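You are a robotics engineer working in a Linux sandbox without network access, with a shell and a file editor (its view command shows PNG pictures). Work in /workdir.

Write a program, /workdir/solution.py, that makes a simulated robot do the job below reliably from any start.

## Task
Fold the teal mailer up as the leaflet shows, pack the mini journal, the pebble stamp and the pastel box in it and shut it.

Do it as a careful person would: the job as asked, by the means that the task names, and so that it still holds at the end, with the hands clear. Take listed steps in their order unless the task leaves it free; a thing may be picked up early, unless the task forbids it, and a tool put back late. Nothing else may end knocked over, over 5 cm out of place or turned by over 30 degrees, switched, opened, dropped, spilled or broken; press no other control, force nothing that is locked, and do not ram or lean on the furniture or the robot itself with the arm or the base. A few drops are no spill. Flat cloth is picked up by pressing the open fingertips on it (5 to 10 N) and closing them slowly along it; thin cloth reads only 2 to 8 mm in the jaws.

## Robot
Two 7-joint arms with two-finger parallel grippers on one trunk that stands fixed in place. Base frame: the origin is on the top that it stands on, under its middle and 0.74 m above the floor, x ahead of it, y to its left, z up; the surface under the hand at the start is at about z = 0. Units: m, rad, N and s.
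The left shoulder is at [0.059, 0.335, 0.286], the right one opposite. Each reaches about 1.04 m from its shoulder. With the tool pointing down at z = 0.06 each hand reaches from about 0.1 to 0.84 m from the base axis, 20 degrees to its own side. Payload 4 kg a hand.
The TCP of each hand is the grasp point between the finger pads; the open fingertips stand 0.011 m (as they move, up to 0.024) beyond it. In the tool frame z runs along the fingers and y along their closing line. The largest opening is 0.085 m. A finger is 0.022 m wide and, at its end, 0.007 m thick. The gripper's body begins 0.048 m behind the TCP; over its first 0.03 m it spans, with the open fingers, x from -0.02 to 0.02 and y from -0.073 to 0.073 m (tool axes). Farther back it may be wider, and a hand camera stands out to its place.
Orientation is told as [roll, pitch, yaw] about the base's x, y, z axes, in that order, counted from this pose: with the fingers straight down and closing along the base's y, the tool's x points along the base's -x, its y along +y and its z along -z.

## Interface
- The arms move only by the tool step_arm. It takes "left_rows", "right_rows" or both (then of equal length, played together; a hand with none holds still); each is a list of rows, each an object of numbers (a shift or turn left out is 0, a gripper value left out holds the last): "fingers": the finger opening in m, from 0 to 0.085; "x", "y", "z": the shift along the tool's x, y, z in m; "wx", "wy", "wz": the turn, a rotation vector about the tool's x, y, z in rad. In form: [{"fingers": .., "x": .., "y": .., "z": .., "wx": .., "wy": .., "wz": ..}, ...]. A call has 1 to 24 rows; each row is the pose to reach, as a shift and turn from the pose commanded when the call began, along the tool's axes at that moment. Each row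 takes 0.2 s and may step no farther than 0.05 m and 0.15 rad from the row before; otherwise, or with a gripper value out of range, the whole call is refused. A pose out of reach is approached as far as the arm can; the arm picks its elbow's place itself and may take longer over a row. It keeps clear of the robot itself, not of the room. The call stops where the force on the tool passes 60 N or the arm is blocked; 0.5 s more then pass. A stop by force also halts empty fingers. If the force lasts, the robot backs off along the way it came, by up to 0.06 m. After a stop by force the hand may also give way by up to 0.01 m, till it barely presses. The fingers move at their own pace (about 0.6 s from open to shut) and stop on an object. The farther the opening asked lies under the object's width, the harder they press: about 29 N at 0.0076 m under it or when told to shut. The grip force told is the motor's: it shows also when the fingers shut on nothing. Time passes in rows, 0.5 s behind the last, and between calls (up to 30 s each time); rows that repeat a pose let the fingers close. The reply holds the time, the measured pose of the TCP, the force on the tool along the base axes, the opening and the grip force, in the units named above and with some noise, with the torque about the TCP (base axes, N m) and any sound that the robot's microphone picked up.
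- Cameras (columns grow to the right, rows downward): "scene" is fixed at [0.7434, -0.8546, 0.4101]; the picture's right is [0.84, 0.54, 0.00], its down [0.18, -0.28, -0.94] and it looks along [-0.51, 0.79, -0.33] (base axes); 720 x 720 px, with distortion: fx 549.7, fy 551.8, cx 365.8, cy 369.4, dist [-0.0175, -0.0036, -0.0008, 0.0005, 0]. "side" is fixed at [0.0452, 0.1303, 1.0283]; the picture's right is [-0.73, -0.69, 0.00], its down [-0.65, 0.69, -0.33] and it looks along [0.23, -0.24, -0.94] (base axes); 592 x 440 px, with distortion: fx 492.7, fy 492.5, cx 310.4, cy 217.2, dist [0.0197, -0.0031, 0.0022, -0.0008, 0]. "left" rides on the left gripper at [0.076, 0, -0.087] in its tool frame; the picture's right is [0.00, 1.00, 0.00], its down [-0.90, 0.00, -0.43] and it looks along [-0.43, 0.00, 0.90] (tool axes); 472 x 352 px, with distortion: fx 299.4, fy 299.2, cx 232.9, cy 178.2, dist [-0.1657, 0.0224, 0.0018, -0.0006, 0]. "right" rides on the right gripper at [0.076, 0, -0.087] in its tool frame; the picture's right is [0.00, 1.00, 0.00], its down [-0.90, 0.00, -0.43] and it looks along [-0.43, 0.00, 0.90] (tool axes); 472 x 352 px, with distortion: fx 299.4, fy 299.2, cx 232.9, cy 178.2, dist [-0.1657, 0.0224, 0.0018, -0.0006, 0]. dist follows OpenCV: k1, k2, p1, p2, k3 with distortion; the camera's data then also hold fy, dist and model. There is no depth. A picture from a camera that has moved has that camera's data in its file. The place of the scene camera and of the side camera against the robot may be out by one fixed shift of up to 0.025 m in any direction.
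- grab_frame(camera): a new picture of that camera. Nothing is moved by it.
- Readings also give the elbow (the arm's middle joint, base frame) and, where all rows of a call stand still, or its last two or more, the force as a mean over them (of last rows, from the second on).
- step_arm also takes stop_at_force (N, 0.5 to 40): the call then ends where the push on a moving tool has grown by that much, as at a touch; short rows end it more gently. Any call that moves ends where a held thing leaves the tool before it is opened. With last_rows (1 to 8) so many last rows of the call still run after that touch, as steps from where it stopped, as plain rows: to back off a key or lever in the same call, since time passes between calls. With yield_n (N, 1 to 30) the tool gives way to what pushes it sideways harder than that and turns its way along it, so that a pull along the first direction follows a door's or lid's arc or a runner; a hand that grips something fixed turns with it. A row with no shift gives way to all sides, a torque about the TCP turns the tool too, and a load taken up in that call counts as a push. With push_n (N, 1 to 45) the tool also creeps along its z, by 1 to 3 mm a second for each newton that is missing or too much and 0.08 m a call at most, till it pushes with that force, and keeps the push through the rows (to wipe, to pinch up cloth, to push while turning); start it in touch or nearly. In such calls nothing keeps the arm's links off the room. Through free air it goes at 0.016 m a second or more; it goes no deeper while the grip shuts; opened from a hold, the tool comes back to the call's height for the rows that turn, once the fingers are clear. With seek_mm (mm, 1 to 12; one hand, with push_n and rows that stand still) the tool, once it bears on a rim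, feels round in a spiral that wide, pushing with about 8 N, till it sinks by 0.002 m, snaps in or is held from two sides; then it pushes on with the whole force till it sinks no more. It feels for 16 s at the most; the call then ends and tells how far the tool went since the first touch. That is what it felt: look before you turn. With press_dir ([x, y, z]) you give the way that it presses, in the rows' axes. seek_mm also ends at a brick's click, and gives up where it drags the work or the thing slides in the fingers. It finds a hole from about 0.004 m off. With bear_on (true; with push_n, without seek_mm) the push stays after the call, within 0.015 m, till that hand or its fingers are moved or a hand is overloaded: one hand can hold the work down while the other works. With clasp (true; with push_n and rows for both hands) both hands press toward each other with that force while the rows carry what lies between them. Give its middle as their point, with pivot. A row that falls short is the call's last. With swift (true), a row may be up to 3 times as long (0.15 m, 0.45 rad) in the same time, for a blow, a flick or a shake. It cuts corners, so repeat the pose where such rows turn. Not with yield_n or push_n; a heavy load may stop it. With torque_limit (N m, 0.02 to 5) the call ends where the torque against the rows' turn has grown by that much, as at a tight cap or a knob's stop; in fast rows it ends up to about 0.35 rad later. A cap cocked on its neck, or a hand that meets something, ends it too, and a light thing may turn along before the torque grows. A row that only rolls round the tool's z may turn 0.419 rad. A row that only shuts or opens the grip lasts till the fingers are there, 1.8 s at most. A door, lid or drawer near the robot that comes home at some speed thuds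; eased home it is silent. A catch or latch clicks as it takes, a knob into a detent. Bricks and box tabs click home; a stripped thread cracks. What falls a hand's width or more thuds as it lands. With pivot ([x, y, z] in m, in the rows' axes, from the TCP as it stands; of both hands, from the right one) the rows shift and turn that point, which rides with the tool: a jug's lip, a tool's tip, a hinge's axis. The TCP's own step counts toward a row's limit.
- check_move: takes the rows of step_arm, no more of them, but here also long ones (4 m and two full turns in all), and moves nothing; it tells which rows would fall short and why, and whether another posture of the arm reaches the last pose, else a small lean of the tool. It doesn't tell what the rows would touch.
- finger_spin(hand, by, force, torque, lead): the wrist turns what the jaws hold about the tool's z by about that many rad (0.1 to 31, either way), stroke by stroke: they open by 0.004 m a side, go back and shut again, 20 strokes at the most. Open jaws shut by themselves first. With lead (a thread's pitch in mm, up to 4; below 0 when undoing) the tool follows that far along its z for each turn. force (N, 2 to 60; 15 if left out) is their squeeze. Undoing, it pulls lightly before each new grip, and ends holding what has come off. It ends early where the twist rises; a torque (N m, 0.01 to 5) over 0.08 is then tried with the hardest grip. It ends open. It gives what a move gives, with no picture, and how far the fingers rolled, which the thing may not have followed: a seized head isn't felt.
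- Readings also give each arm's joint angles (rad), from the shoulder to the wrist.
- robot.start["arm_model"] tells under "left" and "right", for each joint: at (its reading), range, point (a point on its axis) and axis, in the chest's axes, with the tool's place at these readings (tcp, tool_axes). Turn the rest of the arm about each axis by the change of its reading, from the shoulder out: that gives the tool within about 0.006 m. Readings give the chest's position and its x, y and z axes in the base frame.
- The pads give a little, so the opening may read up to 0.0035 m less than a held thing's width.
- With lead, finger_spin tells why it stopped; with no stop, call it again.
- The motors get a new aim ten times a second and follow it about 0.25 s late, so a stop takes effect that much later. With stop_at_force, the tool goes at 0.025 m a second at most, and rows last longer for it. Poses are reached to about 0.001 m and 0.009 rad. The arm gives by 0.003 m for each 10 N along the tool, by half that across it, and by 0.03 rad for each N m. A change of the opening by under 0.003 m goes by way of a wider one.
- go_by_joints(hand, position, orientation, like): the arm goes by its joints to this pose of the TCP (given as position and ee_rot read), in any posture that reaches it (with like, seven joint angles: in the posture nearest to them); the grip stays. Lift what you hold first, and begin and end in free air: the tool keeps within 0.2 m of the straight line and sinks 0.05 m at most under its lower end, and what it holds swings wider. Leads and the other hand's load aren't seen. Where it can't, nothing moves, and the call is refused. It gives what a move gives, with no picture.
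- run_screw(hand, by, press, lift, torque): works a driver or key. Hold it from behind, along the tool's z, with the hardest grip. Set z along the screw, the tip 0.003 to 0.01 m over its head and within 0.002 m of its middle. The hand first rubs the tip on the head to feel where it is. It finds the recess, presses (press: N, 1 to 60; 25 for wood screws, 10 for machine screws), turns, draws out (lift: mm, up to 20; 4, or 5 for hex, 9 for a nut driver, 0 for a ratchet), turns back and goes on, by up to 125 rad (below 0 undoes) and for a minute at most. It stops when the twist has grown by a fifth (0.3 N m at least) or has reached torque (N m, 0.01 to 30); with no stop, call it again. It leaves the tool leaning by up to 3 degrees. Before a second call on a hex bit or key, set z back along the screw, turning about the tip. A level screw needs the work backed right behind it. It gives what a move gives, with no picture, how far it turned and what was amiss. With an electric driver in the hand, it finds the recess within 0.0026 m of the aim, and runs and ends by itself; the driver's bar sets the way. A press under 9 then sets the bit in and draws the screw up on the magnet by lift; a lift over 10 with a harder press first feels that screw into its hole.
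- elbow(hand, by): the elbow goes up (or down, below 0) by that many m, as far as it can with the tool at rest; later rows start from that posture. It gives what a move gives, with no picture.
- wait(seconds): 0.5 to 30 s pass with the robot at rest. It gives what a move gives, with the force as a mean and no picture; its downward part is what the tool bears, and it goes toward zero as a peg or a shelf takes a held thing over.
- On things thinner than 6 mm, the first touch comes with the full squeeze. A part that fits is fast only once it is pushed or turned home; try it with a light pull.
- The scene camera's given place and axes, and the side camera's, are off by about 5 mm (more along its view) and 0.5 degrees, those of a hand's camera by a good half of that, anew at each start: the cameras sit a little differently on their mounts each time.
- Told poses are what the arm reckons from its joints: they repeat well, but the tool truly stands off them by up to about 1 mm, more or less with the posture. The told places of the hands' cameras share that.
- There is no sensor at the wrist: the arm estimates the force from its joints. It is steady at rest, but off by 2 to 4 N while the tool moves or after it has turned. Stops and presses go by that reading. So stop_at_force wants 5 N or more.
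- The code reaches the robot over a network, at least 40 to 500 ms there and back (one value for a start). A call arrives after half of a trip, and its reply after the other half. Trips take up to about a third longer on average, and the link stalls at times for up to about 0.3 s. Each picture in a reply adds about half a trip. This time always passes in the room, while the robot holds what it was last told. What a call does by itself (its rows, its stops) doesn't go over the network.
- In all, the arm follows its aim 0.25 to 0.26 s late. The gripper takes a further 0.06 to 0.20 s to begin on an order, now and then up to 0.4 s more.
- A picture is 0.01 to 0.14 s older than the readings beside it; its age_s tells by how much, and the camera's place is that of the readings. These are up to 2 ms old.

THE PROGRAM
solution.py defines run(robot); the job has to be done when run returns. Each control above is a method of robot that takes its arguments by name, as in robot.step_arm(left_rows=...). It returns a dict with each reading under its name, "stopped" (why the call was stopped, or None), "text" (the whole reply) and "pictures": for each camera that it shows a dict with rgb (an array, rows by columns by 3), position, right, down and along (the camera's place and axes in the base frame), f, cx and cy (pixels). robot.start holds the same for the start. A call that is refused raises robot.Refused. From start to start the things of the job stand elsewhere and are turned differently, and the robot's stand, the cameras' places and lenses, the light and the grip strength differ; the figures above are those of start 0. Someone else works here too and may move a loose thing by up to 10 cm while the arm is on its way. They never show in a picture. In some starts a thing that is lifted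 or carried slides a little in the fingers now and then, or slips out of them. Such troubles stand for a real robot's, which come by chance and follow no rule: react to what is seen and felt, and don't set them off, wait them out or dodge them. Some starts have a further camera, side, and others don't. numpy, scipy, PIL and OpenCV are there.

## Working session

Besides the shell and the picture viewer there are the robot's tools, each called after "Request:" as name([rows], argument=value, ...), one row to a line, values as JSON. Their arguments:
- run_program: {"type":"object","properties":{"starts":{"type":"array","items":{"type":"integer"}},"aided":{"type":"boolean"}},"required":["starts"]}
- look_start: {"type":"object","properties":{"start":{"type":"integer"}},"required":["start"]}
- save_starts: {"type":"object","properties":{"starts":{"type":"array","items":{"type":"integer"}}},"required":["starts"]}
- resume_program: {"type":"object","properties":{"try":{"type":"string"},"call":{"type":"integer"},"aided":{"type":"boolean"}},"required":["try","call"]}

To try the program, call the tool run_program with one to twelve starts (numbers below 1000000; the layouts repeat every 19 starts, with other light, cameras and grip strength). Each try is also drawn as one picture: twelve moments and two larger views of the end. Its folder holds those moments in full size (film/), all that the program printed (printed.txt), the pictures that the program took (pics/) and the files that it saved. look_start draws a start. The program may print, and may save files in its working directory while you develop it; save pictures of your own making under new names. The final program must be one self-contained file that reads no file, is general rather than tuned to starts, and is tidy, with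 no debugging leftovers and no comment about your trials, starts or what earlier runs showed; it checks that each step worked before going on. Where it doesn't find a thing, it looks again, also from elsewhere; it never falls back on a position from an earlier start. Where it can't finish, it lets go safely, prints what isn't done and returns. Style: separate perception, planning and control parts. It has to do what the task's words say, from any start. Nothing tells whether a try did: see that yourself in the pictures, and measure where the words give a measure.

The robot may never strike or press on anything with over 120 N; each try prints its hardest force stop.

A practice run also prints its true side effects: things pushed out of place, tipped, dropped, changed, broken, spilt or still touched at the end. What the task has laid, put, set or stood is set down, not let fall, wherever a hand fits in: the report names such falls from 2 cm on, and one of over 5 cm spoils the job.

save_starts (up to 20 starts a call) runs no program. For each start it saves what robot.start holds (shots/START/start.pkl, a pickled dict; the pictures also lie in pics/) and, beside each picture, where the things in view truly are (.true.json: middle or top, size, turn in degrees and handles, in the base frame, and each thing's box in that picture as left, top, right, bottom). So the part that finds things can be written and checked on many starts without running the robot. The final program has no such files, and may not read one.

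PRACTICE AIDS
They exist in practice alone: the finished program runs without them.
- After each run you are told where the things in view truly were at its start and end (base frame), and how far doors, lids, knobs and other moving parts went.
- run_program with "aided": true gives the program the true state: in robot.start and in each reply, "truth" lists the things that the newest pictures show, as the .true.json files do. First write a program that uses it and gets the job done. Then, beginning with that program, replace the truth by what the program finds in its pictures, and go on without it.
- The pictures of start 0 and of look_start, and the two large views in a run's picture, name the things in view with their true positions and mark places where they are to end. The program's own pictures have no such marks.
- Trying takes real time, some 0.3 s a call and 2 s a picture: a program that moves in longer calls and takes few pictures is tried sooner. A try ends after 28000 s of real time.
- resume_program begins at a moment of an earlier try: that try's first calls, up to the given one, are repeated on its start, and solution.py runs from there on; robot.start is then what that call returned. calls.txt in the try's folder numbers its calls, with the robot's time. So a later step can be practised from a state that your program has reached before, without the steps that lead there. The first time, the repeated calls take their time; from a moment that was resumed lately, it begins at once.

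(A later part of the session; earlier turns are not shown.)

```bash
cd /workdir; cat src/g_hands.py src/f_rig.py
```

```text
# ======================================================================
# Control: moving the two hands past each other
# ======================================================================

class Hands:
    """Brings the hands to the beginnings of their strokes without touching anything."""

    def __init__(self, rig, planner, world):
        self.rig, self.planner, self.world = rig, planner, world
        self.holding = None

    def hold(self, move):
        self.holding = replace(move, keys=[k.placed(self.world.mailer.place) for k in move.keys])
        self.rig.play(move.hand, self.holding.keys)
        if norm(self.rig.force(move.hand)) < move.keys[-1].push / 3:
            raise Setback("the card gives way under the holding hand")

    def brace(self, point):
        """Tense the holding hand, across its lean, against a push that is to come from a point."""
        hand = self.holding.hand
        tcp, tool = self.rig.pose(hand)
        for _ in range(3):
            if norm(self.rig.force(hand)) < HOLD_FORCE + 6:
                self.rig.shift(hand, 0.0027 * (unit(point - tcp) @ tool[:, 1]) * tool[:, 1], dwell=0.4)

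    def work(self, hand, keys):
        """Make a stroke. If it breaks off, the hand leaves along it, so as not to catch on the card."""
        try:
            if self.rig.play(hand, keys):
                raise Setback(f"the {hand} hand met something on its way")
        except Setback:
            with contextlib.suppress(Setback):
                if self.holding:
                    self.rig.play(self.holding.hand, self.holding.keys[-1:])
                self.rig.play(hand, way_out(keys, self.rig.aim[hand]))
            raise

    def release(self):
        """Open round a thing that has been set down, and draw the fingers off it."""
        hand, self.rig.loaded = self.rig.loaded, None
        tcp, tool = self.rig.pose(hand)
        opening = min(self.rig.opening(hand) + 0.005, WIDE_OPEN * MM)
        self.rig.play(hand, [Key(tcp, tool, opening, dwell=0.8), Key(tcp + 0.025 * Z, tool, opening, SLOW * MM),
                             Key(tcp + 0.12 * Z, tool, opening)])

    def let_go(self):
        if self.holding:
            move, self.holding = self.holding, None
            self.rig.play(move.hand, [replace(move.keys[1], pace=SLOW * MM, dwell=0.4), move.keys[0]])

    def back_off(self):
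        """Let go of whatever the hands touch and lift them clear, the holding hand last."""
        hand = self.rig.loaded
        if hand and self.rig.opening(hand) > self.rig.aim[hand].opening + 0.005:
            with contextlib.suppress(Setback):
                self.rig.shift(hand, (0.02 - self.rig.pose(hand)[0][2]) * Z, pace=0.004, feel=True)
                self.release()
        self.rig.loaded = None
        for hand in sorted(HANDS, key=lambda hand: bool(self.holding and self.holding.hand == hand)):
            with contextlib.suppress(Setback):
                if self.holding and self.holding.hand == hand:
                    self.let_go()
                tcp, tool = self.rig.pose(hand)
                if norm(self.world.mailer.points() - tcp).min() < 0.06 or tcp[2] < 0.1:
                    if self.rig.opening(hand) > self.rig.aim[hand].opening + 0.002:
                        self.rig.open(hand, min(self.rig.opening(hand) + 0.012, WIDE_OPEN * MM))
                    self.rig.shift(hand, 0.05 * (Z - tool[:, 2]))

    def parking_postures(self, hand):
        """Postures in which an arm is drawn in and high above the table."""
        arm = self.rig.arms[hand]
        outward = np.sign(arm.shoulder[1])
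        ways = np.array([heading(outward * angle) for angle in (0, 35, 70, -30, 105, -60)])
        joints, balls, room = arm.postures(arm.shoulder * [1, 1, 0] + 0.35 * ways + 0.36 * Z,
                                           np.array([upright(way) for way in ways]), np.zeros(1))
        return joints[np.minimum(room + 0.02, self.planner.clearance(hand, balls)) > AMPLE]

    def park(self, hand, away_from, wanted=0.06):
        """Take an arm out of the way of the other one, whose coming postures are given as balls."""
        def gaps(postures):
            return np.minimum(gap_between_arms(self.rig.arms[hand].balls(postures), away_from).min(1), wanted)

        now, postures = self.rig.joints(hand), self.parking_postures(hand)
        if gaps(now[None])[0] < wanted:
            for joints in postures[np.argsort(0.002 * norm(postures - now) - gaps(postures))][:3]:
                with contextlib.suppress(Setback):
                    return self.bring({hand: joints})
            raise Setback(f"no way to park the {hand} hand")

    def withdraw(self):
        """Take both hands clear of the work."""
        self.back_off()
        for hand in HANDS:
            with contextlib.suppress(Setback):
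                for joints in self.parking_postures(hand)[:1]:
                    self.bring({hand: joints})

    def bring(self, goals):
        """Move hands to postures, one after the other, parking one where it is in the way."""
        legs = list(goals.items())
        orders = [legs, legs[::-1]][:len(legs)]
        for postures in itertools.zip_longest(*(self.parking_postures(other(hand)) for hand in goals)):
            for hand, joints in zip(goals, postures):
                if joints is not None:
                    orders.append([(other(hand), joints)] + sorted(legs, key=lambda leg: leg[0] != hand))
        card, now = self.world.mailer.points(), {hand: self.rig.joints(hand) for hand in HANDS}
        tight = min(ENOUGH, self.planner.gap(goals)) if len(goals) == 2 else ENOUGH
        for least_gap, order in itertools.product((AMPLE, tight), orders):
            at, moves = dict(now), []
            for hand, goal in order:
                if self.planner.gap(at | {hand: goal}) < least_gap:
                    break
                route = self.planner.route(hand, at[hand], goal, at[other(hand)], card)
                if route is None:
                    break
                at[hand] = goal
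                moves += [(hand, joints) for joints in route]
            else:
                for hand, joints in moves:
                    if self.holding and self.holding.hand == hand:
                        self.let_go()
                        return self.bring(goals)
                    self.rig.open(hand, 0.0)
                    self.rig.swing(hand, joints)
                return
        raise Setback("no free way for the hands")


# ======================================================================
# Control: the robot's calls
# ======================================================================

ROW_TIME = 0.2
ROW_TURN = 0.14
ROWS_PER_CALL = 24
OPENING_STEP = 0.0034
TOUCH = 7.0
LEAST_SOFTNESS = 0.00022


def rows_between(start, goal):
    turn = turn_between(start.tool, goal.tool)
    count = int(np.ceil(max(norm(goal.tcp - start.tcp) / goal.pace, norm(turn) / ROW_TURN,
                            abs(goal.opening - start.opening) / 0.03, 0.5)))
    return [Key(start.tcp + (goal.tcp - start.tcp) * t, start.tool @ rotation(turn * t),
                start.opening + (goal.opening - start.opening) * t) for t in np.arange(1, count + 1) / count]


class Rig:
    """Turns keys into calls and keeps the newest readings."""

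    def __init__(self, robot):
        self.robot, self.reading, self.heard = robot, robot.start, ""
        self.loaded = None
        chest = np.array(robot.start["chest position"])
        self.arms = {hand: Arm(robot.start["arm_model"][hand], chest) for hand in HANDS}
        self.aim = {hand: Key(*self.pose(hand), self.opening(hand)) for hand in HANDS}

    def pose(self, hand):
        turn = Rotation.from_euler("xyz", self.reading[f"{hand}_ee_rot"]).as_matrix()
        return np.array(self.reading[f"{hand}_position"]), turn @ TOOL_AT_REST

    def joints(self, hand):
        return np.array(self.reading[f"{hand}_joint angles"])

    def opening(self, hand):
        return self.reading[f"{hand}_gripper_width"]

    def force(self, hand):
        return np.array(self.reading[f"{hand}_force"])

    def give(self, hand):
        """How far a hand has been pushed off its aim."""
        return self.pose(hand)[0] - self.aim[hand].tcp

    def picture(self, camera):
        return self.robot.grab_frame(camera=camera)["pictures"][camera]

    def note(self, reply):
        self.reading = reply
        self.heard += reply["text"]
        return reply

    def take_aim_from_reading(self, hand):
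        self.aim[hand] = Key(*self.pose(hand), self.aim[hand].opening)

    def play(self, hand, keys):
        """Go through keys in straight lines. Returns whether a touch ended the move early."""
        rows = []
        for goal in keys:
            if goal.push or goal.feel:
                self.send(hand, rows)
                rows = []
            leg = rows_between(rows[-1] if rows else self.aim[hand], goal)
            if goal.push:
                self.press(hand, goal)
            elif goal.feel:
                if self.send(hand, leg, stop_at_force=TOUCH):
                    return True
            elif goal.dwell > 1.5:
                self.send(hand, rows + leg)
                self.wait(goal.dwell - 1)
                rows = []
            else:
                rows += leg + leg[-1:] * round(goal.dwell / ROW_TIME)
        return self.send(hand, rows)

    def press(self, hand, goal):
        """Go toward a key as far as it takes to press with its force, and follow the card as it yields."""
        for pause in np.array([0.2, 0.8]) * goal.dwell:
            for _ in range(5):
                force, way = norm(self.force(hand)), goal.tcp - self.aim[hand].tcp
                softness = norm(self.give(hand)) / force if force > 2 * TOUCH else LEAST_SOFTNESS
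                advance = min((goal.push - force) * softness, norm(way), 0.012)
                if advance < 0.7 * MM:
                    break
                self.shift(hand, advance * unit(way), pace=4 * MM)
            if pause:
                self.wait(pause)

    def wait(self, seconds):
        self.note(self.robot.wait(seconds=float(seconds)))

    def send(self, hand, rows, **feeling):
        while rows:
            start, batch = self.aim[hand], rows[:ROWS_PER_CALL]
            reply = self.note(self.robot.step_arm(**{f"{hand}_rows": [self.row(start, k) for k in batch]}, **feeling))
            self.aim[hand], done = batch[-1], len(batch)
            if reply["stopped"] or "out of reach" in reply["text"]:
                number = re.search(r"row (\d+)", reply["stopped"] or reply["text"])
                done = min(int(number[1]), done) if number else done
                self.aim[hand] = Key(*self.pose(hand), batch[done - 1].opening)
                if norm(self.force(other(hand))) < 2 * TOUCH:
                    self.take_aim_from_reading(other(hand))
                if "left the tool" not in (reply["stopped"] or ""):
                    if reply["stopped"] and feeling:
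                        return True
                elif self.loaded != hand:
                    return self.play(hand, [replace(k, pace=0.045, dwell=0) for k in rows[done - 1:]])
                raise Setback(reply["stopped"] or f"out of the {hand} hand's reach")
            rows = rows[done:]
        return False

    @staticmethod
    def row(start, goal):
        change = np.r_[start.tool.T @ (goal.tcp - start.tcp), turn_between(start.tool, goal.tool)]
        fingers = min(round(goal.opening / OPENING_STEP) * OPENING_STEP, WIDE_OPEN * MM)
        return dict(zip(("x", "y", "z", "wx", "wy", "wz"), change.tolist()), fingers=fingers)

    def open(self, hand, opening):
        if abs(self.aim[hand].opening - opening) > MM:
            self.play(hand, [Key(self.aim[hand].tcp, self.aim[hand].tool, opening, dwell=0.4)])

    def shift(self, hand, by, **more):
        aim = self.aim[hand]
        self.play(hand, [Key(aim.tcp + by, aim.tool, aim.opening, **more)])

    def turn_joints(self, hand, joints):
        """Go to a posture by the joints. Tells whether the robot took the call."""
        tcp, tool = self.arms[hand].forward(joints)[:2]
        orientation = Rotation.from_matrix(tool @ TOOL_AT_REST).as_euler("xyz")
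        try:
            self.note(self.robot.go_by_joints(hand=hand, position=tcp.tolist(), orientation=orientation.tolist(),
                                              like=joints.tolist()))
        except self.robot.Refused:
            return False
        self.take_aim_from_reading(hand)
        if self.reading["stopped"]:
            raise Setback(f"the {hand} hand: {self.reading['stopped']}")
        return True

    def swing(self, hand, goal):
        """A straight move of the joints, in pieces short enough to keep the robot on that line.

        A piece that is refused is cut shorter, and made in rows where that doesn't help.
        """
        start = self.joints(hand)
        for joints in np.linspace(start, goal, 2 + int(norm((goal - start) * JOINT_WEIGHTS)))[1:]:
            if not self.turn_joints(hand, joints):
                for nearer in np.linspace(self.joints(hand), joints, 5)[1:]:
                    if not self.turn_joints(hand, nearer):
                        self.play(hand, [Key(*self.arms[hand].forward(nearer)[:2], self.aim[hand].opening)])
```

```bash
cd /workdir; cat src/d_strokes.py
```

```text
# ======================================================================
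# Planning: the strokes, in the mailer frame
# ======================================================================

HOLD_FORCE = 36.0
CREASE_FORCE = 38.0
CREASE_DWELL = 9.0
SLOW = 8.0


@dataclass
class Key:
    """A pose on a stroke.

    `pace` is the length of the rows that lead to it. With `feel` a touch on the way there ends the stroke.
    With `push` the hand goes toward it only till it presses with that force.
    """
    tcp: np.ndarray
    tool: np.ndarray
    opening: float = 0.0
    pace: float = 0.02
    dwell: float = 0.0
    feel: bool = False
    push: float = 0.0

    def placed(self, place):
        origin, axes = frame_of(place)
        return replace(self, tcp=origin + axes @ self.tcp, tool=axes @ self.tool)


@dataclass
class Step:
    """One fold: ways to hold the card down, ways to make the stroke, and the angles it leaves.

    The first of these angles may fall short by `shortfall`; `mishap` gives the angles of a fold gone wrong,
    and `sound` is heard when it succeeds. With `in_line` the stroke pushes hard along X and would turn
    the card unless it is held in line with that push.
    """
    name: str
    holds: list
    strokes: list
    leaves: dict
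    shortfall: float = 22.0
    workers: tuple = HANDS
    in_line: bool = False
    mishap: dict = None
    sound: str = ""


def key(point, tool, opening=0.0, contact=(0, 0), pace=20.0, **more):
    """The pose that puts a place on the fingertips (`contact`, along the tool's x and y) at a point."""
    tcp = np.asarray(point, float) - tool @ [*contact, fingertip_lead(opening)]
    return Key(tcp * MM, tool, opening * MM, pace * MM, **more)


def variants(stroke, *fixed, **choices):
    return [stroke(*fixed, **dict(zip(choices, values))) for values in itertools.product(*choices.values())]


def way_out(keys, stop):
    """Keys that lead out of a stroke from where it stopped: backward, unless its work lies behind it."""
    offsets = np.array([np.append(k.tcp - stop.tcp, k.opening - stop.opening) for k in keys])
    passed = np.argmin(norm(offsets[:-1]) + norm(offsets[1:]) - norm(np.diff(offsets, axis=0))) + 1
    way = keys[passed + 1:] if any(k.dwell >= 1 for k in keys[:passed]) else keys[:passed][::-1]
    return [Key(k.tcp, k.tool, k.opening, SLOW * MM) for k in way if not k.push]


def lower_side(axis):
    return -np.sign(round(axis[2], 3))


def hold(spot, toward, tilt, height=CARD, depth=28.0):
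    """Press the shut fingers on the card. They lean only along their stiff direction."""
    tool = lean(heading(toward), tilt) @ upright(heading(toward))
    contact = (FINGER_HALF_WIDTH * lower_side(tool[:, 0]), 0)
    point = np.append(spot, height)
    return [key(point - 90 * tool[:, 2], tool, 0, contact), key(point + 6 * Z, tool, 0, contact),
            key(point - 7 * Z, tool, 0, contact, 5), key(point - depth * Z, tool, 0, contact, push=HOLD_FORCE)]


def side_wall_holds():
    return [hold((15, 112 * s), 90 * s, 25, WALL - 3, 17) for s in SIDES]


def pinch(point, tool):
    """Come down over an upright panel and shut the fingers on it."""
    point = np.asarray(point, float)
    return [key(point - 70 * tool[:, 2], tool, 60), key(point, tool, 60), key(point, tool, 0, dwell=0.8)]


def take_handle(crease, outward, splay, along, sway, flip):
    """Pinch a raised panel on a crease across X. The jaws draw it upright from `splay` mm farther out."""
    def at(out, z, opening, **more):
        return key([crease + out * outward, along, z], lean(Y, sway) @ upright(Y * flip), opening, **more)

    return [at(13, 95, 80), at(13, 30, 80), at(2 + splay, 30, 25, pace=5), at(0, 30, 0, pace=4, dwell=0.8)]


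def drop_handle(keys):
    return [replace(keys[-2], dwell=0.6), keys[1], keys[0]]


def square_front_wall(sway, flip):
    """Pinch the front wall upright, since folding its ears has pushed it outward."""
    keys = take_handle(HALF_DEPTH, 1, 0, 0, sway, flip)
    return keys + [replace(keys[-1], dwell=3)] + drop_handle(keys)


def square_back_wall(side, tilt):
    """Pull the back wall upright by one of its ears."""
    keys = pinch([-22, (EAR_CREASE + CARD / 2) * side, 25], lean(X, tilt) @ upright(X))
    pivot, turn = np.array([-HALF_DEPTH, 0, CARD / 2]) * MM, lean(X, 13)
    pulled = Key(pivot + turn @ (keys[-1].tcp - pivot), turn @ keys[-1].tool, pace=3 * MM, dwell=3)
    return keys + [pulled, replace(pulled, opening=keys[0].opening, dwell=0.6), keys[0]]


def handles(folds):
    """Ways to take hold of the mailer in order to slide it."""
    for name, crease, outward in (("front wall", HALF_DEPTH, 1), ("tuck flap", -HALF_DEPTH - WALL - LID, -1)):
        if folds.get(name, 0) > 35:
            splay = 20 if folds[name] < 70 else 0
            return variants(take_handle, crease, outward, splay, along=(40, -40), sway=(0, -20, 20), flip=(1, -1))
    return []


def pinch_side_wall(side, tilt):
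    return pinch([22, (SIDE_CREASE - WALL_TOP / 2) * side, 38], lean(X, tilt) @ upright(X))


class Edge:
    """Poses of the side of the shut fingers against a panel whose crease lies `crease` mm out."""

    def __init__(self, outward, crease, along, sway, flip):
        self.outward, self.crease, self.along, self.sway, self.flip = outward, crease, along, sway, flip

    def at(self, out, z, tilt=0.0, **more):
        across = np.cross(Z, self.outward)
        tool = lean(self.outward, tilt) @ lean(across, self.sway) @ upright(self.outward * self.flip)
        contact = (-FINGER_HALF_WIDTH * self.flip, FINGER_THICKNESS * lower_side(tool[:, 1]))
        return key(self.outward * (self.crease + out) + across * self.along + Z * z, tool, 0, contact, **more)

    def bend(self, radius, angle, tilt=0.0, **more):
        out, z = polar(radius, angle) + polar(CARD / 2, angle - 90)
        return self.at(out, CARD / 2 + z, tilt, **more)

    def prise(self, length, bite=11.0, rise=55.0):
        """Push against the edge of a flat panel, aiming `bite` mm beyond it, and lift it by friction."""
        keys = [self.at(length + 7, 40), self.at(length + 7, 4), self.at(length + 6, -2, pace=SLOW),
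                self.at(length - bite, -3.5, pace=SLOW)]
        for angle in np.linspace(0, rise, 9)[1:]:
            out, z = polar(length - bite, angle) + polar(CARD, angle - 90)
            keys.append(self.at(out, CARD / 2 + z))
        return keys

    def overbend(self, depth, tilt):
        """Bend a raised wall nearly flat, pressing down to a height of `depth`, and let the crease set."""
        return ([self.bend(52, angle, tilt) for angle in (85, 100, 115, 128, 140)]
                + [self.at(-44, 20, tilt, pace=SLOW), self.at(-45, depth, tilt, push=CREASE_FORCE, dwell=CREASE_DWELL)]
                + [self.bend(53, angle, tilt) for angle in (145, 125, 100)])


def prise_flap(outward, crease, length, along, sway, flip):
    """Lift a flat panel and bend it enough to stay half up."""
    edge = Edge(outward, crease, along, sway, flip)
    return (edge.prise(length) + [edge.bend(length - 11, angle) for angle in (68, 85, 100)]
            + [edge.bend(length - 11, 110, dwell=1), edge.at(10, length - 4), edge.at(length, length),
               edge.at(length, 85)])


def prise_front_wall(along, sway, flip):
    """This wall is stiff enough to slip off the fingers, so a first, short lift makes room for them under its edge."""
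    keys = Edge(X, HALF_DEPTH, along, sway, flip).prise(WALL, 15, 35)
    return keys + [replace(keys[-1], dwell=0.8)] + prise_flap(X, HALF_DEPTH, WALL, along, sway, flip)


def crease_front_wall(along, sway, tilt, flip):
    edge = Edge(X, HALF_DEPTH, along, sway, flip)
    way_in = [edge.at(65, 90, tilt), edge.at(62, 30, tilt), edge.at(22, 42, tilt)]
    return way_in + edge.overbend(12, tilt) + [edge.at(25, 52, tilt), edge.at(50, 90, tilt)]


def raise_back_wall(along, sway, flip):
    """Pinch the tuck flap and pull the lid and the back wall up by it."""
    def at(out, z, opening=0, tilt=0, **more):
        tool = lean(X, tilt) @ lean(Y, sway) @ upright(Y * flip)
        return key([-HALF_DEPTH - out, along, z], tool, opening, **more)

    def arc(angle, opening=0, tilt=0, stretch=0, up=28.5, **more):
        out, z = polar(WALL + LID + stretch, angle) + polar(up, 90 + tilt)
        return at(out, z + CARD / 2, opening, tilt, **more)

    return ([at(186, 75, 80), at(186, 30, 80), at(175, 30, 25, pace=5), arc(0, dwell=0.6)]
            + [arc(angle, stretch=min(5, angle / 10)) for angle in np.arange(12.5, 100, 12.5)]
            + [arc(100, stretch=5, dwell=5), arc(85, stretch=2), arc(70), arc(55, tilt=10),
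               arc(40, tilt=25), arc(45, 60, dwell=0.5), arc(45, 60, up=80)])


def crease_back_wall(along, sway, tilt):
    """Push the lid upright from behind and overbend the back wall; the holding hand bends the lid back.

    The hand comes down far out, where the gripper's body can't catch on the tuck flap's edge.
    """
    edge = Edge(-X, HALF_DEPTH, along, sway, 1)
    way_in = [(206, 100, 0), (203, 10, 6), (110, 12, 12), (45, 28, tilt), (23, 45, tilt)]
    retreat = [(23, 40, tilt), (63, 20, tilt), (155, 20, 0), (165, 100, 0)]
    return [edge.at(*pose) for pose in way_in] + edge.overbend(2, tilt) + [edge.at(*pose) for pose in retreat]


def fold_ear(end, side):
    """Sweep an ear inwards from far out, since overbending its wall has splayed it.

    At a back ear the hand also has to lean clear of the lid's wing.
    """
    wide, sway = (25, 0) if end > 0 else (42, 7)

    def at(x, y, z, tilt, sway=0, **more):
        return key([x * end, y * side, z], lean(X, sway) @ lean(Y * side, tilt) @ upright(X), **more)

    def bend(angle, radius=38, tilt=25, sway=sway, **more):
        normal = polar(1, angle)
        standoff = CARD / 2 + np.abs(normal) @ [FINGER_HALF_WIDTH, FINGER_THICKNESS + 1]
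        x, y = [HALF_DEPTH + CARD / 2, EAR_CREASE] + polar(radius, angle + 90) + standoff * normal
        return at(x, y, 13, tilt, sway, **more)

    return [at(122, 195, 75, wide), at(122, 130, 13, wide), at(92, 134, 13, wide), bend(0, 44, wide, 0),
            bend(30, 44, wide, 0), bend(60, 38, (wide + 25) / 2), bend(90), bend(120), bend(138),
            bend(156, dwell=CREASE_DWELL), bend(120), at(24, 110, 13, 25, sway), at(24, 135, 13, 25, sway),
            at(20, 160, 70, 25)]


def prise_inner_wall(side, along, sway):
    edge = Edge(Y * side, SIDE_CREASE + WALL + WALL_TOP / 2, -along * side, sway, 1)
    return (edge.prise(INNER_WALL + WALL_TOP / 2) + [edge.bend(52, 68, 5), edge.bend(52, 88, 15)]
            + [edge.bend(52, 106, 25, dwell=4), edge.at(13, 58, 20), edge.at(60, 56, 10), edge.at(60, 85, 10)])


def raise_outer_wall(side, sway):
    """Pinch the inner wall and pull the outer wall up by it."""
    tool = lean(X, sway) @ upright(X)

    def at(y, z, opening, **more):
        return key([0, y * side, z], tool, opening, **more)

    def arc(angle, opening=0, **more):
        out, z = polar(WALL, angle) + polar(WALL_TOP, (angle + 90) / 2)
        return at(SIDE_CREASE + out, z + 29.5, opening, **more)

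    return ([at(184, 80, 80), at(184, 26, 80), at(168, 34, 25, pace=5), arc(0, dwell=0.6)]
            + [arc(angle) for angle in range(15, 90, 15)]
            + [arc(93, dwell=4), arc(75), arc(60), arc(60, 50), at(135, 135, 50)])


def iron_wall_top(side):
    """Lay the inner wall over the ears and press the narrow wall top flat, which would otherwise not bend."""
    edge = Edge(Y * side, SIDE_CREASE, 0, 0, 1)
    return [edge.at(95, 125), edge.at(85, 72), edge.at(45, 80), edge.at(10, 90), edge.at(-14, 88),
            edge.at(-17, 70, pace=SLOW), edge.at(-27, 58, pace=4), edge.at(-28, 42, push=34, dwell=CREASE_DWELL),
            edge.at(-20, 75, pace=SLOW), edge.at(10, 95), edge.at(70, 110)]


def roll_inner_wall(side, sway):
    """One finger rolls the inner wall over the ears; then the jaws squeeze the double wall till its tabs click."""
    def at(y, z, tilt, opening, finger, **more):
        tool = lean(Y * side, tilt) @ lean(X, sway) @ upright(X)
        return key([0, y * side, z], tool, opening, (0, finger * np.sign(tool[1, 1] * side) * opening / 2), **more)

    return [at(195, 90, 30, 50, 1), at(150, 38, 35, 55, 1), at(118, 48, 32, 55, 1), at(98, 52, 28, 50, 1),
            at(98, 50, 12, 44, 1), at(99, 46, 0, 37, 1), at(99, 12, 0, 31, 1, pace=SLOW, dwell=0.4),
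            at(99, 14, 0, 20, 1), at(95, 18, 0, 3, 0, pace=1, dwell=1), at(95, 10, 0, 7, 0, pace=2, dwell=0.6),
            at(95, 6, 0, 10, 0, pace=2, dwell=1), at(95, 6, 0, 14, 0, dwell=0.6),
            at(95, 10, 0, 40, 0, dwell=0.6), at(95, 80, 0, 40, 0), at(93, 80, 0, 0, 0, dwell=0.6), at(93, 70, 0, 0, 0),
            at(93, 44, 0, 0, 0, push=30, dwell=4), at(93, 70, 0, 0, 0, pace=SLOW), at(100, 110, 0, 0, 0)]


def fold_wing(side, flip):
    """Push the wing forward until the lid stands, then slide the jaws over the lid and the wing."""
    tool = lean(Y * side, 45) @ upright(Y * side * flip)

    def at(back, front, y, z, **more):
        return key([(back + front) / 2, y * side, z], tool, front - back, **more)

    return [at(-140, -140, 195, 125), at(-135, -135, 120, 86), at(-90, -90, 120, 104), at(-52, -52, 118, 116),
            at(-48, -38, 108, 122), at(-90, -38, 102, 124), at(-90, -36, 74, 124), at(-66, -34, 70, 124),
            at(-60, -33, 56, 124), at(-59, -39, 55, 124, dwell=CREASE_DWELL), at(-66, -22, 66, 124),
            at(-78, -20, 90, 126), at(-78, -20, 140, 160)]


def on_tuck(lid, tuck, along, off=0.0):
    """X and Z of a point `along` the tuck flap and `off` its outside, at the given lid and flap angles."""
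    hinge = np.array([-HALF_DEPTH - CARD / 2, WALL + CARD / 2])
    return hinge + polar(LID, 90 - lid) + polar(along, 90 - lid - tuck) + polar(off, 180 - lid - tuck)


def fold_tuck(along, sway, flip):
    """Pinch the tuck flap and fold it forward, which also leans the lid back out of the way."""
    def at(x, z, tilt, opening, **more):
        return key([x, along, z], lean(X, tilt) @ lean(Y, sway) @ upright(Y * flip), opening, **more)

    return ([at(-68, 250, 0, 80), at(-68, 205, 0, 80), at(*on_tuck(-5, 5, 30), 0, 0, pace=5, dwell=0.6)]
            + [at(*on_tuck(-70 * t, 105 * t, 30), 35 * t, 0) for t in (0.25, 0.5, 0.75)]
            + [at(*on_tuck(-70, 105, 30), 35, 0, dwell=5), at(*on_tuck(-55, 80, 30), 25, 0),
               at(*on_tuck(-38, 58, 30), 20, 0), at(*on_tuck(-38, 58, 30), 20, 50, dwell=0.4),
               at(*on_tuck(-38, 58, 80), 20, 50)])


def shut_lid(lid, tuck, sway, flip):
    """One finger curls the tuck flap in behind the front wall; the other presses the lid home.

    A lid that is half down, with its flap outside, is taken from there. Last, the jaws set the front wall upright.
    """
    def at(x, z, tilt, opening, finger, **more):
        tool = lean(X, tilt) @ lean(Y, sway) @ upright(Y * flip)
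        return key([x, 0, z], tool, opening, (0, finger * np.sign(tool[0, 1]) * opening / 2), **more)

    def curl(lid, tuck, tilt, opening, along=36, off=CARD / 2, **more):
        return at(*on_tuck(lid, tuck, along, off), tilt, opening, 1, **more)

    if lid > 10 and lid + tuck < 150:
        way_in = [at(90, 200, 15, 68, 1), curl(lid, tuck, 15, 68, 47, 20), curl(lid, tuck, 15, 68, 47),
                  curl(min(lid + 3, 56), max(tuck, 70), 15, 68, 47, pace=SLOW), curl(52, 93, 12, 66, 45, pace=SLOW)]
    else:
        way_in = [at(-185, 230, 0, 0, 0), at(-175, 160, 0, 0, 0), curl(-35, 58, 0, 0), curl(-15, 58, 0, 0),
                  curl(0, 60, 0, 20), curl(20, 64, 0, 55), curl(40, 74, 5, 68), curl(52, 92, 7, 63)]
    tucking = [curl(56, 106, 12, 60), curl(61, 113, 17, 58), curl(66, 114, 20, 55), curl(71, 111, 20, 55, dwell=0.4)]
    pressing = [at(-6, 79, 10, 55, -1), at(-3, 75, 4, 68, -1), at(10, 69, 0, 68, -1),
                at(25, 61, 0, 58, -1, dwell=CREASE_DWELL)]
    squaring = [at(25, 62, 18, 48, -1), at(25, 62, 18, 34, -1, dwell=1), at(25, 64, 18, 51, -1, dwell=0.4)]
    return way_in + tucking + pressing + squaring + [at(25, 130, 10, 58, -1)]


def folding_steps():
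    both, sways = (1, -1), (0, -15, 15)

    def holds(spots, towards, tilts):
        return variants(hold, tilt=tilts, toward=towards, spot=spots)

    def between_walls(y, towards):
        return [hold([0, y] - polar(11 + 0.9 * tilt, toward), toward, tilt) for toward in towards for tilt in (12, 25)]

    beside = [hold((-25, 150 * s), toward * s, tilt) for s in SIDES for toward in (60, 90) for tilt in (10, 25)]
    steps = [
        Step("prise the front wall", holds([(-28, -55), (-28, 55), (-28, 0)], (90, 270, 135, 225, 180), (15, 30)),
             variants(prise_front_wall, along=(35, -35, 70, -70), sway=sways, flip=both),
             {"front wall": 52}, in_line=True),
        Step("prise the tuck flap", holds([(-140, -45), (-140, 45), (-140, 0)], (-90, 90, -45, 45, 0), (15, 30)),
             variants(prise_flap, -X, HALF_DEPTH + WALL + LID, TUCK, along=(30, -30, 48, -48), sway=sways, flip=both),
             {"tuck flap": 52}, in_line=True),
        Step("raise the back wall", holds([(20, -60), (20, 60)], (-90, -45, 0, 45, 90), (18,)),
             variants(raise_back_wall, along=(30, -30), sway=sways, flip=both), {"back wall": 46, "tuck flap": 21}, 15),
        Step("crease the back wall", holds([(24, -55), (24, 55)], (0,), (22,)),
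             variants(crease_back_wall, along=(45, -45), sway=sways, tilt=(20,)),
             {"back wall": 90, "lid": -34, "tuck flap": 17, "left back ear": -44, "right back ear": -44}, 7,
             mishap={"back wall": 34, "lid": 80, "tuck flap": -35, "left back ear": 0, "right back ear": 0}),
        Step("crease the front wall", beside,
             variants(crease_front_wall, along=(35, -35), sway=sways, tilt=(0, 15), flip=both),
             {"front wall": 91, "left front ear": -27, "right front ear": -27}, 7),
    ]
    floor = {s: between_walls(-55 * s, (-90 * s, -45 * s, 0)) for s in SIDES}
    for s, side in SIDES.items():
        for e, end in ((1, "front"), (-1, "back")):
            steps.append(Step(f"fold the {side} {end} ear", floor[s], [fold_ear(e, s)], {f"{side} {end} ear": 88}))
    for s, side in reversed(SIDES.items()):
        steps.append(Step(f"prise the {side} inner wall", holds([(10, 128 * s)], towards=(-90 * s,), tilts=(14,)),
                          variants(prise_inner_wall, s, along=(0,), sway=sways), {f"{side} inner wall": 55}))
        if side == "left":
            steps.append(Step("square the back wall", None, variants(square_back_wall, side=SIDES, tilt=(0, 15)),
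                              {"back wall": 88}, 8))
        steps += [
            Step(f"raise the {side} outer wall", floor[s], variants(raise_outer_wall, s, sway=(0, 12)),
                 {f"{side} outer wall": 50, f"{side} inner wall": 28}),
            Step(f"iron the {side} wall top", floor[s], [iron_wall_top(s)], {f"{side} wall top": 50}),
            Step(f"roll the {side} inner wall", floor[s], variants(roll_inner_wall, s, sway=(0, 12)),
                 {f"{side} outer wall": 90, f"{side} wall top": 90, f"{side} inner wall": 90},
                 mishap={f"{side} outer wall": 50, f"{side} wall top": 48, f"{side} inner wall": 65}, sound="click"),
        ]
    steps.append(Step("square the front wall", None, variants(square_front_wall, sway=sways, flip=both),
                      {"front wall": 90}, 10))
    for s, side in SIDES.items():
        steps.append(Step(f"fold the {side} lid wing", holds([(-5, -14 * s)], towards=(0,), tilts=(0,)),
                          variants(fold_wing, s, flip=(1,)), {f"{side} lid wing": 92, "lid": -13}))
    steps.append(Step("fold the tuck flap", variants(pinch_side_wall, side=SIDES, tilt=(15,)),
                      variants(fold_tuck, along=(40, -40), sway=sways, flip=both), {"tuck flap": 57, "lid": -35}))
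    return steps


def shutting_step(folds):
    strokes = variants(shut_lid, folds["lid"], folds["tuck flap"], sway=(0, -15, 15), flip=(1, -1))
    return Step("shut the lid", side_wall_holds(), strokes, {"lid": 90, "tuck flap": 90}, 8)


GRIP_DEPTH = 10.0
PACKING_X = -4.0
ENTRY_X = 25.0
PACKING_HALF_LENGTH = 76.5
SET_DOWN_Y = 21.0
CARRY_HEIGHTS = (30.0, 82.0)


def on_thing(thing, tilt, foot, slack, spot=(0, 0), **more):
    """The jaws round a thing whose foot is at a height, `slack` wider than the thing, the camera towards X."""
    return key([*spot, foot + thing.height - GRIP_DEPTH], lean(X, tilt) @ upright(X), thing.width + slack, **more)


def gripping(thing, tilt, foot, spot=(0, 0), **more):
    return replace(on_thing(thing, tilt, foot, 0, spot, **more), opening=(thing.width - 13) * MM)


def pick_up(thing, tilt, level):
    return [on_thing(thing, tilt, 90, WIDE_OPEN - thing.width), on_thing(thing, tilt, 70, 26),
            on_thing(thing, tilt, level + 2, 26, pace=5, feel=True), gripping(thing, tilt, level, dwell=1.0)]


def put_in(thing, tilt, spot):
    """Bring a thing in from the front, clear of the lid's wings, and lower it till it touches."""
    high = CARRY_HEIGHTS[1]
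    return [gripping(thing, tilt, high, (ENTRY_X, spot[1])), gripping(thing, tilt, high - 6, spot, pace=SLOW),
            gripping(thing, tilt, 16, spot, pace=5, feel=True),
            gripping(thing, tilt, CARD - 6, spot, pace=2, feel=True)]


def packing_step(thing, y, hand, tilt):
    return Step(f"pack the {thing.name}", None, [put_in(thing, tilt, (PACKING_X, y))], {}, workers=(hand,))


def footprint(thing, place):
    """The lowest and the highest X and Y (mm) of a thing at a place in the mailer frame."""
    corners = to_world(place, thing.corners())[:, :2] / MM
    return np.array([corners.min(0), corners.max(0)])


def set_down_y(packed, side):
    """Where to lower a thing: into the widest gap between those packed, but near the middle, where the hand fits."""
    spans = sorted(tuple(footprint(thing, place)[:, 1]) for thing, place in packed.items())
    gaps = np.r_[-PACKING_HALF_LENGTH, np.ravel(spans), PACKING_HALF_LENGTH].reshape(-1, 2)
    return np.clip(gaps[np.diff(gaps).argmax()].mean() + side * SET_DOWN_Y, -SET_DOWN_Y, SET_DOWN_Y)


def push_aside(thing, place, side):
    """Push a thing along the mailer's floor to its side, stopping short of where the lid's wing comes down."""
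    def at(y, z, **more):
        return key([np.clip(place[0] / MM, -15, 15), y * side, z], upright(X), **more)

    behind = min(footprint(thing, place)[:, 1] * side) - FINGER_THICKNESS - 5
    crosswise = abs(np.cos(place[2])) > 0.7
    end = PACKING_HALF_LENGTH - (thing.length if crosswise else thing.width) - FINGER_THICKNESS
    return [at(0, 130), at(behind, 50), at(behind, 15, pace=3, feel=True), at(end, 15, pace=5, dwell=0.4),
            at(end - 6, 17, pace=SLOW), at(10, 50), at(0, 130)]


def pushing_step(thing, place, side, held):
    holds = side_wall_holds() if held else None
    return Step(f"push the {thing.name} aside", holds, [push_aside(thing, place, side)], {})


def overhang(thing, place):
    """How far (mm) a thing reaches beyond the packing space, toward where a wing of the lid comes down."""
    return np.abs(footprint(thing, place)[:, 1]).max() - PACKING_HALF_LENGTH


def draw_in(thing, place):
    """Press lightly on a thing that lies too far out and draw it back into the packing space."""
    side, top = np.sign(place[1]), CARD + thing.height

    def at(y, z, **more):
        return key([np.clip(place[0] / MM, -15, 15), y * side, z], lean(-Y * side, 10) @ upright(X), **more)

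    start = abs(place[1]) / MM - thing.width / 4
    end = start - overhang(thing, place) - 2
    return [at(20, 130), at(start, 60), at(start, top + 5, pace=SLOW), at(start, top - 4, pace=2, dwell=0.4),
            at(end, top - 4, pace=2, dwell=0.4), at(end, top + 10, pace=4), at(20, 130)]


def drawing_step(thing, place):
    return Step(f"draw the {thing.name} in", side_wall_holds(), [draw_in(thing, place)], {})


def lies_inside(place):
    return np.all(np.abs(place[:2]) < np.array([HALF_DEPTH, SIDE_CREASE]) * MM)


def lies_aside(thing, place, side):
    return side * place[1] / MM > PACKING_HALF_LENGTH - thing.width / 2 - 6
```

```bash
cd /workdir; python3 dev/lg2.py runs/047_start1768 | sed 's/<[^>]*>//g' | cut -c1-220 | head -70; cat dev/mass.py; cat dev/st.py
```

```text
== runs/047_start1768
calibrate False 6 [-8.1 -5.7 -0.2]  f:journal 0.88 [0.2 0.8 -1. ] f:pastel 0.71 [1.2 -0.9 1.5] f:stamp 0.88 [2. 0.3 0.5] f:board 0.66 [0.8 3.5 0. ] calibrate True 12 [0.6 -0.6 -0.2]  REFUSED go_by_joints it found no way 
#prise front wall c96 m25r lever31 BOX 144 -129 -6.7 H35/16 B38 BOX 145 -131 -6.9 . w0 stopped in row 8 (left hand): FORCE 60 N H35/16 Attempt 1 failed: stopped in row 8 (left hand): FORCE 60 N 
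#prise front wall c127 BOX 140 -133 -5.5 L L VF0 m25r lever31 H36/16 B39 . w0 stopped in row 8 (left hand): FORCE 60 N H36/16 Attempt 2 failed: stopped in row 8 (left hand): FORCE 60 N 
#prise front wall c172 BOX 132 -135 -3.9 L L VF1 m26r lever10 H37/16 B40 front=53 VT54 
#prise tuck flap c218 m9l lever14 H42/13 B42 tuck=54 BOX 132 -137 -3.5 VT53 
#raise back wall c239 m-29l SLIDE from [0.131 -0.138 -0.062] BOX 38 -208 9.8 SLID to [0.037 -0.209 0.167] t621 m4l SLIDE from [0.037 -0.209 0.167] BOX 46 -118 21.2 SLID to [0.046 -0.119 0.366] t656 m18r H35/16 back=46 tu
#crease back wall c299 m-4r SLIDE from [0.044 -0.119 0.371] REFUSED go_by_joints it found no way there; nothing moved REFUSED go_by_joints it found no way there; nothing moved REFUSED go_by_joints it found no way there; 
#crease front wall c385 m12l rbe=-44 H38/16 rwt=2 P11/0 -24 left hand out of reach, approached as far as the arm can: row 15 (row 15: the arm would meet the other arm; short by 0.004 m and 0.0 rad) H37/16 Attempt 1 faile
#crease front wall c405 front=72 BOX -92 -195 50.0 L L VF73 m12l H38/16 P10/7 -0  front=95 rfe=-36 lfe=-36 BOX -96 -199 48.3 VT93 
#fold right front ear c459 m-1000N SLIDE from [-0.098 -0.2 0.835] SLID to [-0.098 -0.2 0.835] t1091 m-1000N SLIDE from [-0.098 -0.2 0.835] SLID to [-0.098 -0.2 0.835] t1091 m-1000N SLIDE from [-0.098 -0.2 0.835]   front=
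#fold right front ear c498 m-1000N SLIDE from [-0.081 -0.153 1.276] SLID to [-0.081 -0.153 1.276] t1189 m-1000N SLIDE from [-0.081 -0.153 1.276] Attempt 2 failed: no hand can slide the mailer 
#fold right front ear c498 m-1000N SLIDE from [-0.081 -0.153 1.276] Attempt 3 failed: no hand can slide the mailer 
#fold right front ear c498 m-1000N SLIDE from [-0.081 -0.153 1.276] Attempt 4 failed: no hand can slide the mailer 
#fold right front ear c498 m-1000N SLIDE from [-0.081 -0.153 1.276] Attempt 5 failed: no hand can slide the mailer 
#fold right front ear c498 m-1000N SLIDE from [-0.081 -0.153 1.276] Attempt 6 failed: no hand can slide the mailer Stopped (too many failed attempts). Not done: fold it up, pack it, shut it. 
#end c502 
"""endless QUICK trials; dumps states of failures to tmp/fail"""
__name__='x'
exec(open('/workdir/dev/synth.py').read()); cv2.setNumThreads(1); os.makedirs('/workdir/tmp/fail',exist_ok=True)
B=Hands.bring; LAST=[None]
def bring(s,goals):
    try: return B(s,goals)
    except Setback: LAST[0]=(goals,{h:s.rig.joints(h) for h in HANDS}); raise
Hands.bring=bring
for rep in range(int(sys.argv[1])):
    for n in map(int,sys.argv[2:]) if sys.argv[2:] else range(19):
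        R=trial(n)
        if R.folds.get('lid')!=90: pickle.dump((n,LAST[0],R.place,R.folds,R.tag,R.things and {t.name:x for t,x in R.things.items()}),open('/workdir/tmp/fail/%d_%d.pkl'%(n,time.time()%1e5),'wb'))
"""planner state of a recorded run: P,r=state('028_start506',call)"""
import os
exec(open('/workdir/dev/rp.py').read())
def state(name,call=10**9):
    R=Run(name); cache='/workdir/tmp/fullroom_%s.pkl'%name
    if not os.path.exists(cache):
        S=[r for b in R.batches(0) for r in b]; first=next(b for j in range(1,len(R.files)) for b in R.batches(j)); mounts={r['camera']:r['mount'] for r in S+first}
        views=[R.view(r,mounts[r['camera']]) for r in S]; m=Mailer(*first[0]['belief'],0.0005)
        fixed=[v for v in views if v.camera not in HANDS]; nf=len({v.camera for v in fixed}); around=[v for v in views if v.camera in HANDS][-4:]
        pickle.dump(Room(views,m,find_board(around[:2]+fixed[-nf:],m.middle(),0.65)).__dict__,open(cache,'wb'))
    room=Room.__new__(Room); room.__dict__=pickle.load(open(cache,'rb'))
    r=[r for f in R.files[1:] for r in records(f) if r['call']<=call][-1]
    return Planner(R.arms,room),r
def roommap(room,shapes,fn='/workdir/tmp/m.png'):
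    im=np.full(MAP_CELLS.shape[:2]+(3,),255,np.uint8); im[room.support(MAP_CELLS)>0]=(200,255,200); im[(MAP_CELLS@room.axes)[...,0]>room.front]=(150,150,150); im[room.clearance(MAP_CELLS+.005*Z)<=0]=(80,80,200)
    im=cv2.resize(im,None,fx=4,fy=4,interpolation=0); px=lambda P:np.int32(((P-MAP_CORNER)/CELL+.5)[...,1::-1]*4)
    for y in(-.335,0,.335): cv2.circle(im,px(np.array([.059*abs(y)/.335,y,0])).tolist(),20,(0,0,0),1)
    for (pl,folds),c in zip(shapes,itertools.cycle([(200,120,0),(0,140,255),(200,0,200)])):
        for n,(A,s) in panel_frames(folds).items(): cv2.polylines(im,[px(to_world(pl,panel_corners(n)@A.T+s))],1,c)
    cv2.imwrite(fn,im[140:620,100:860])
```

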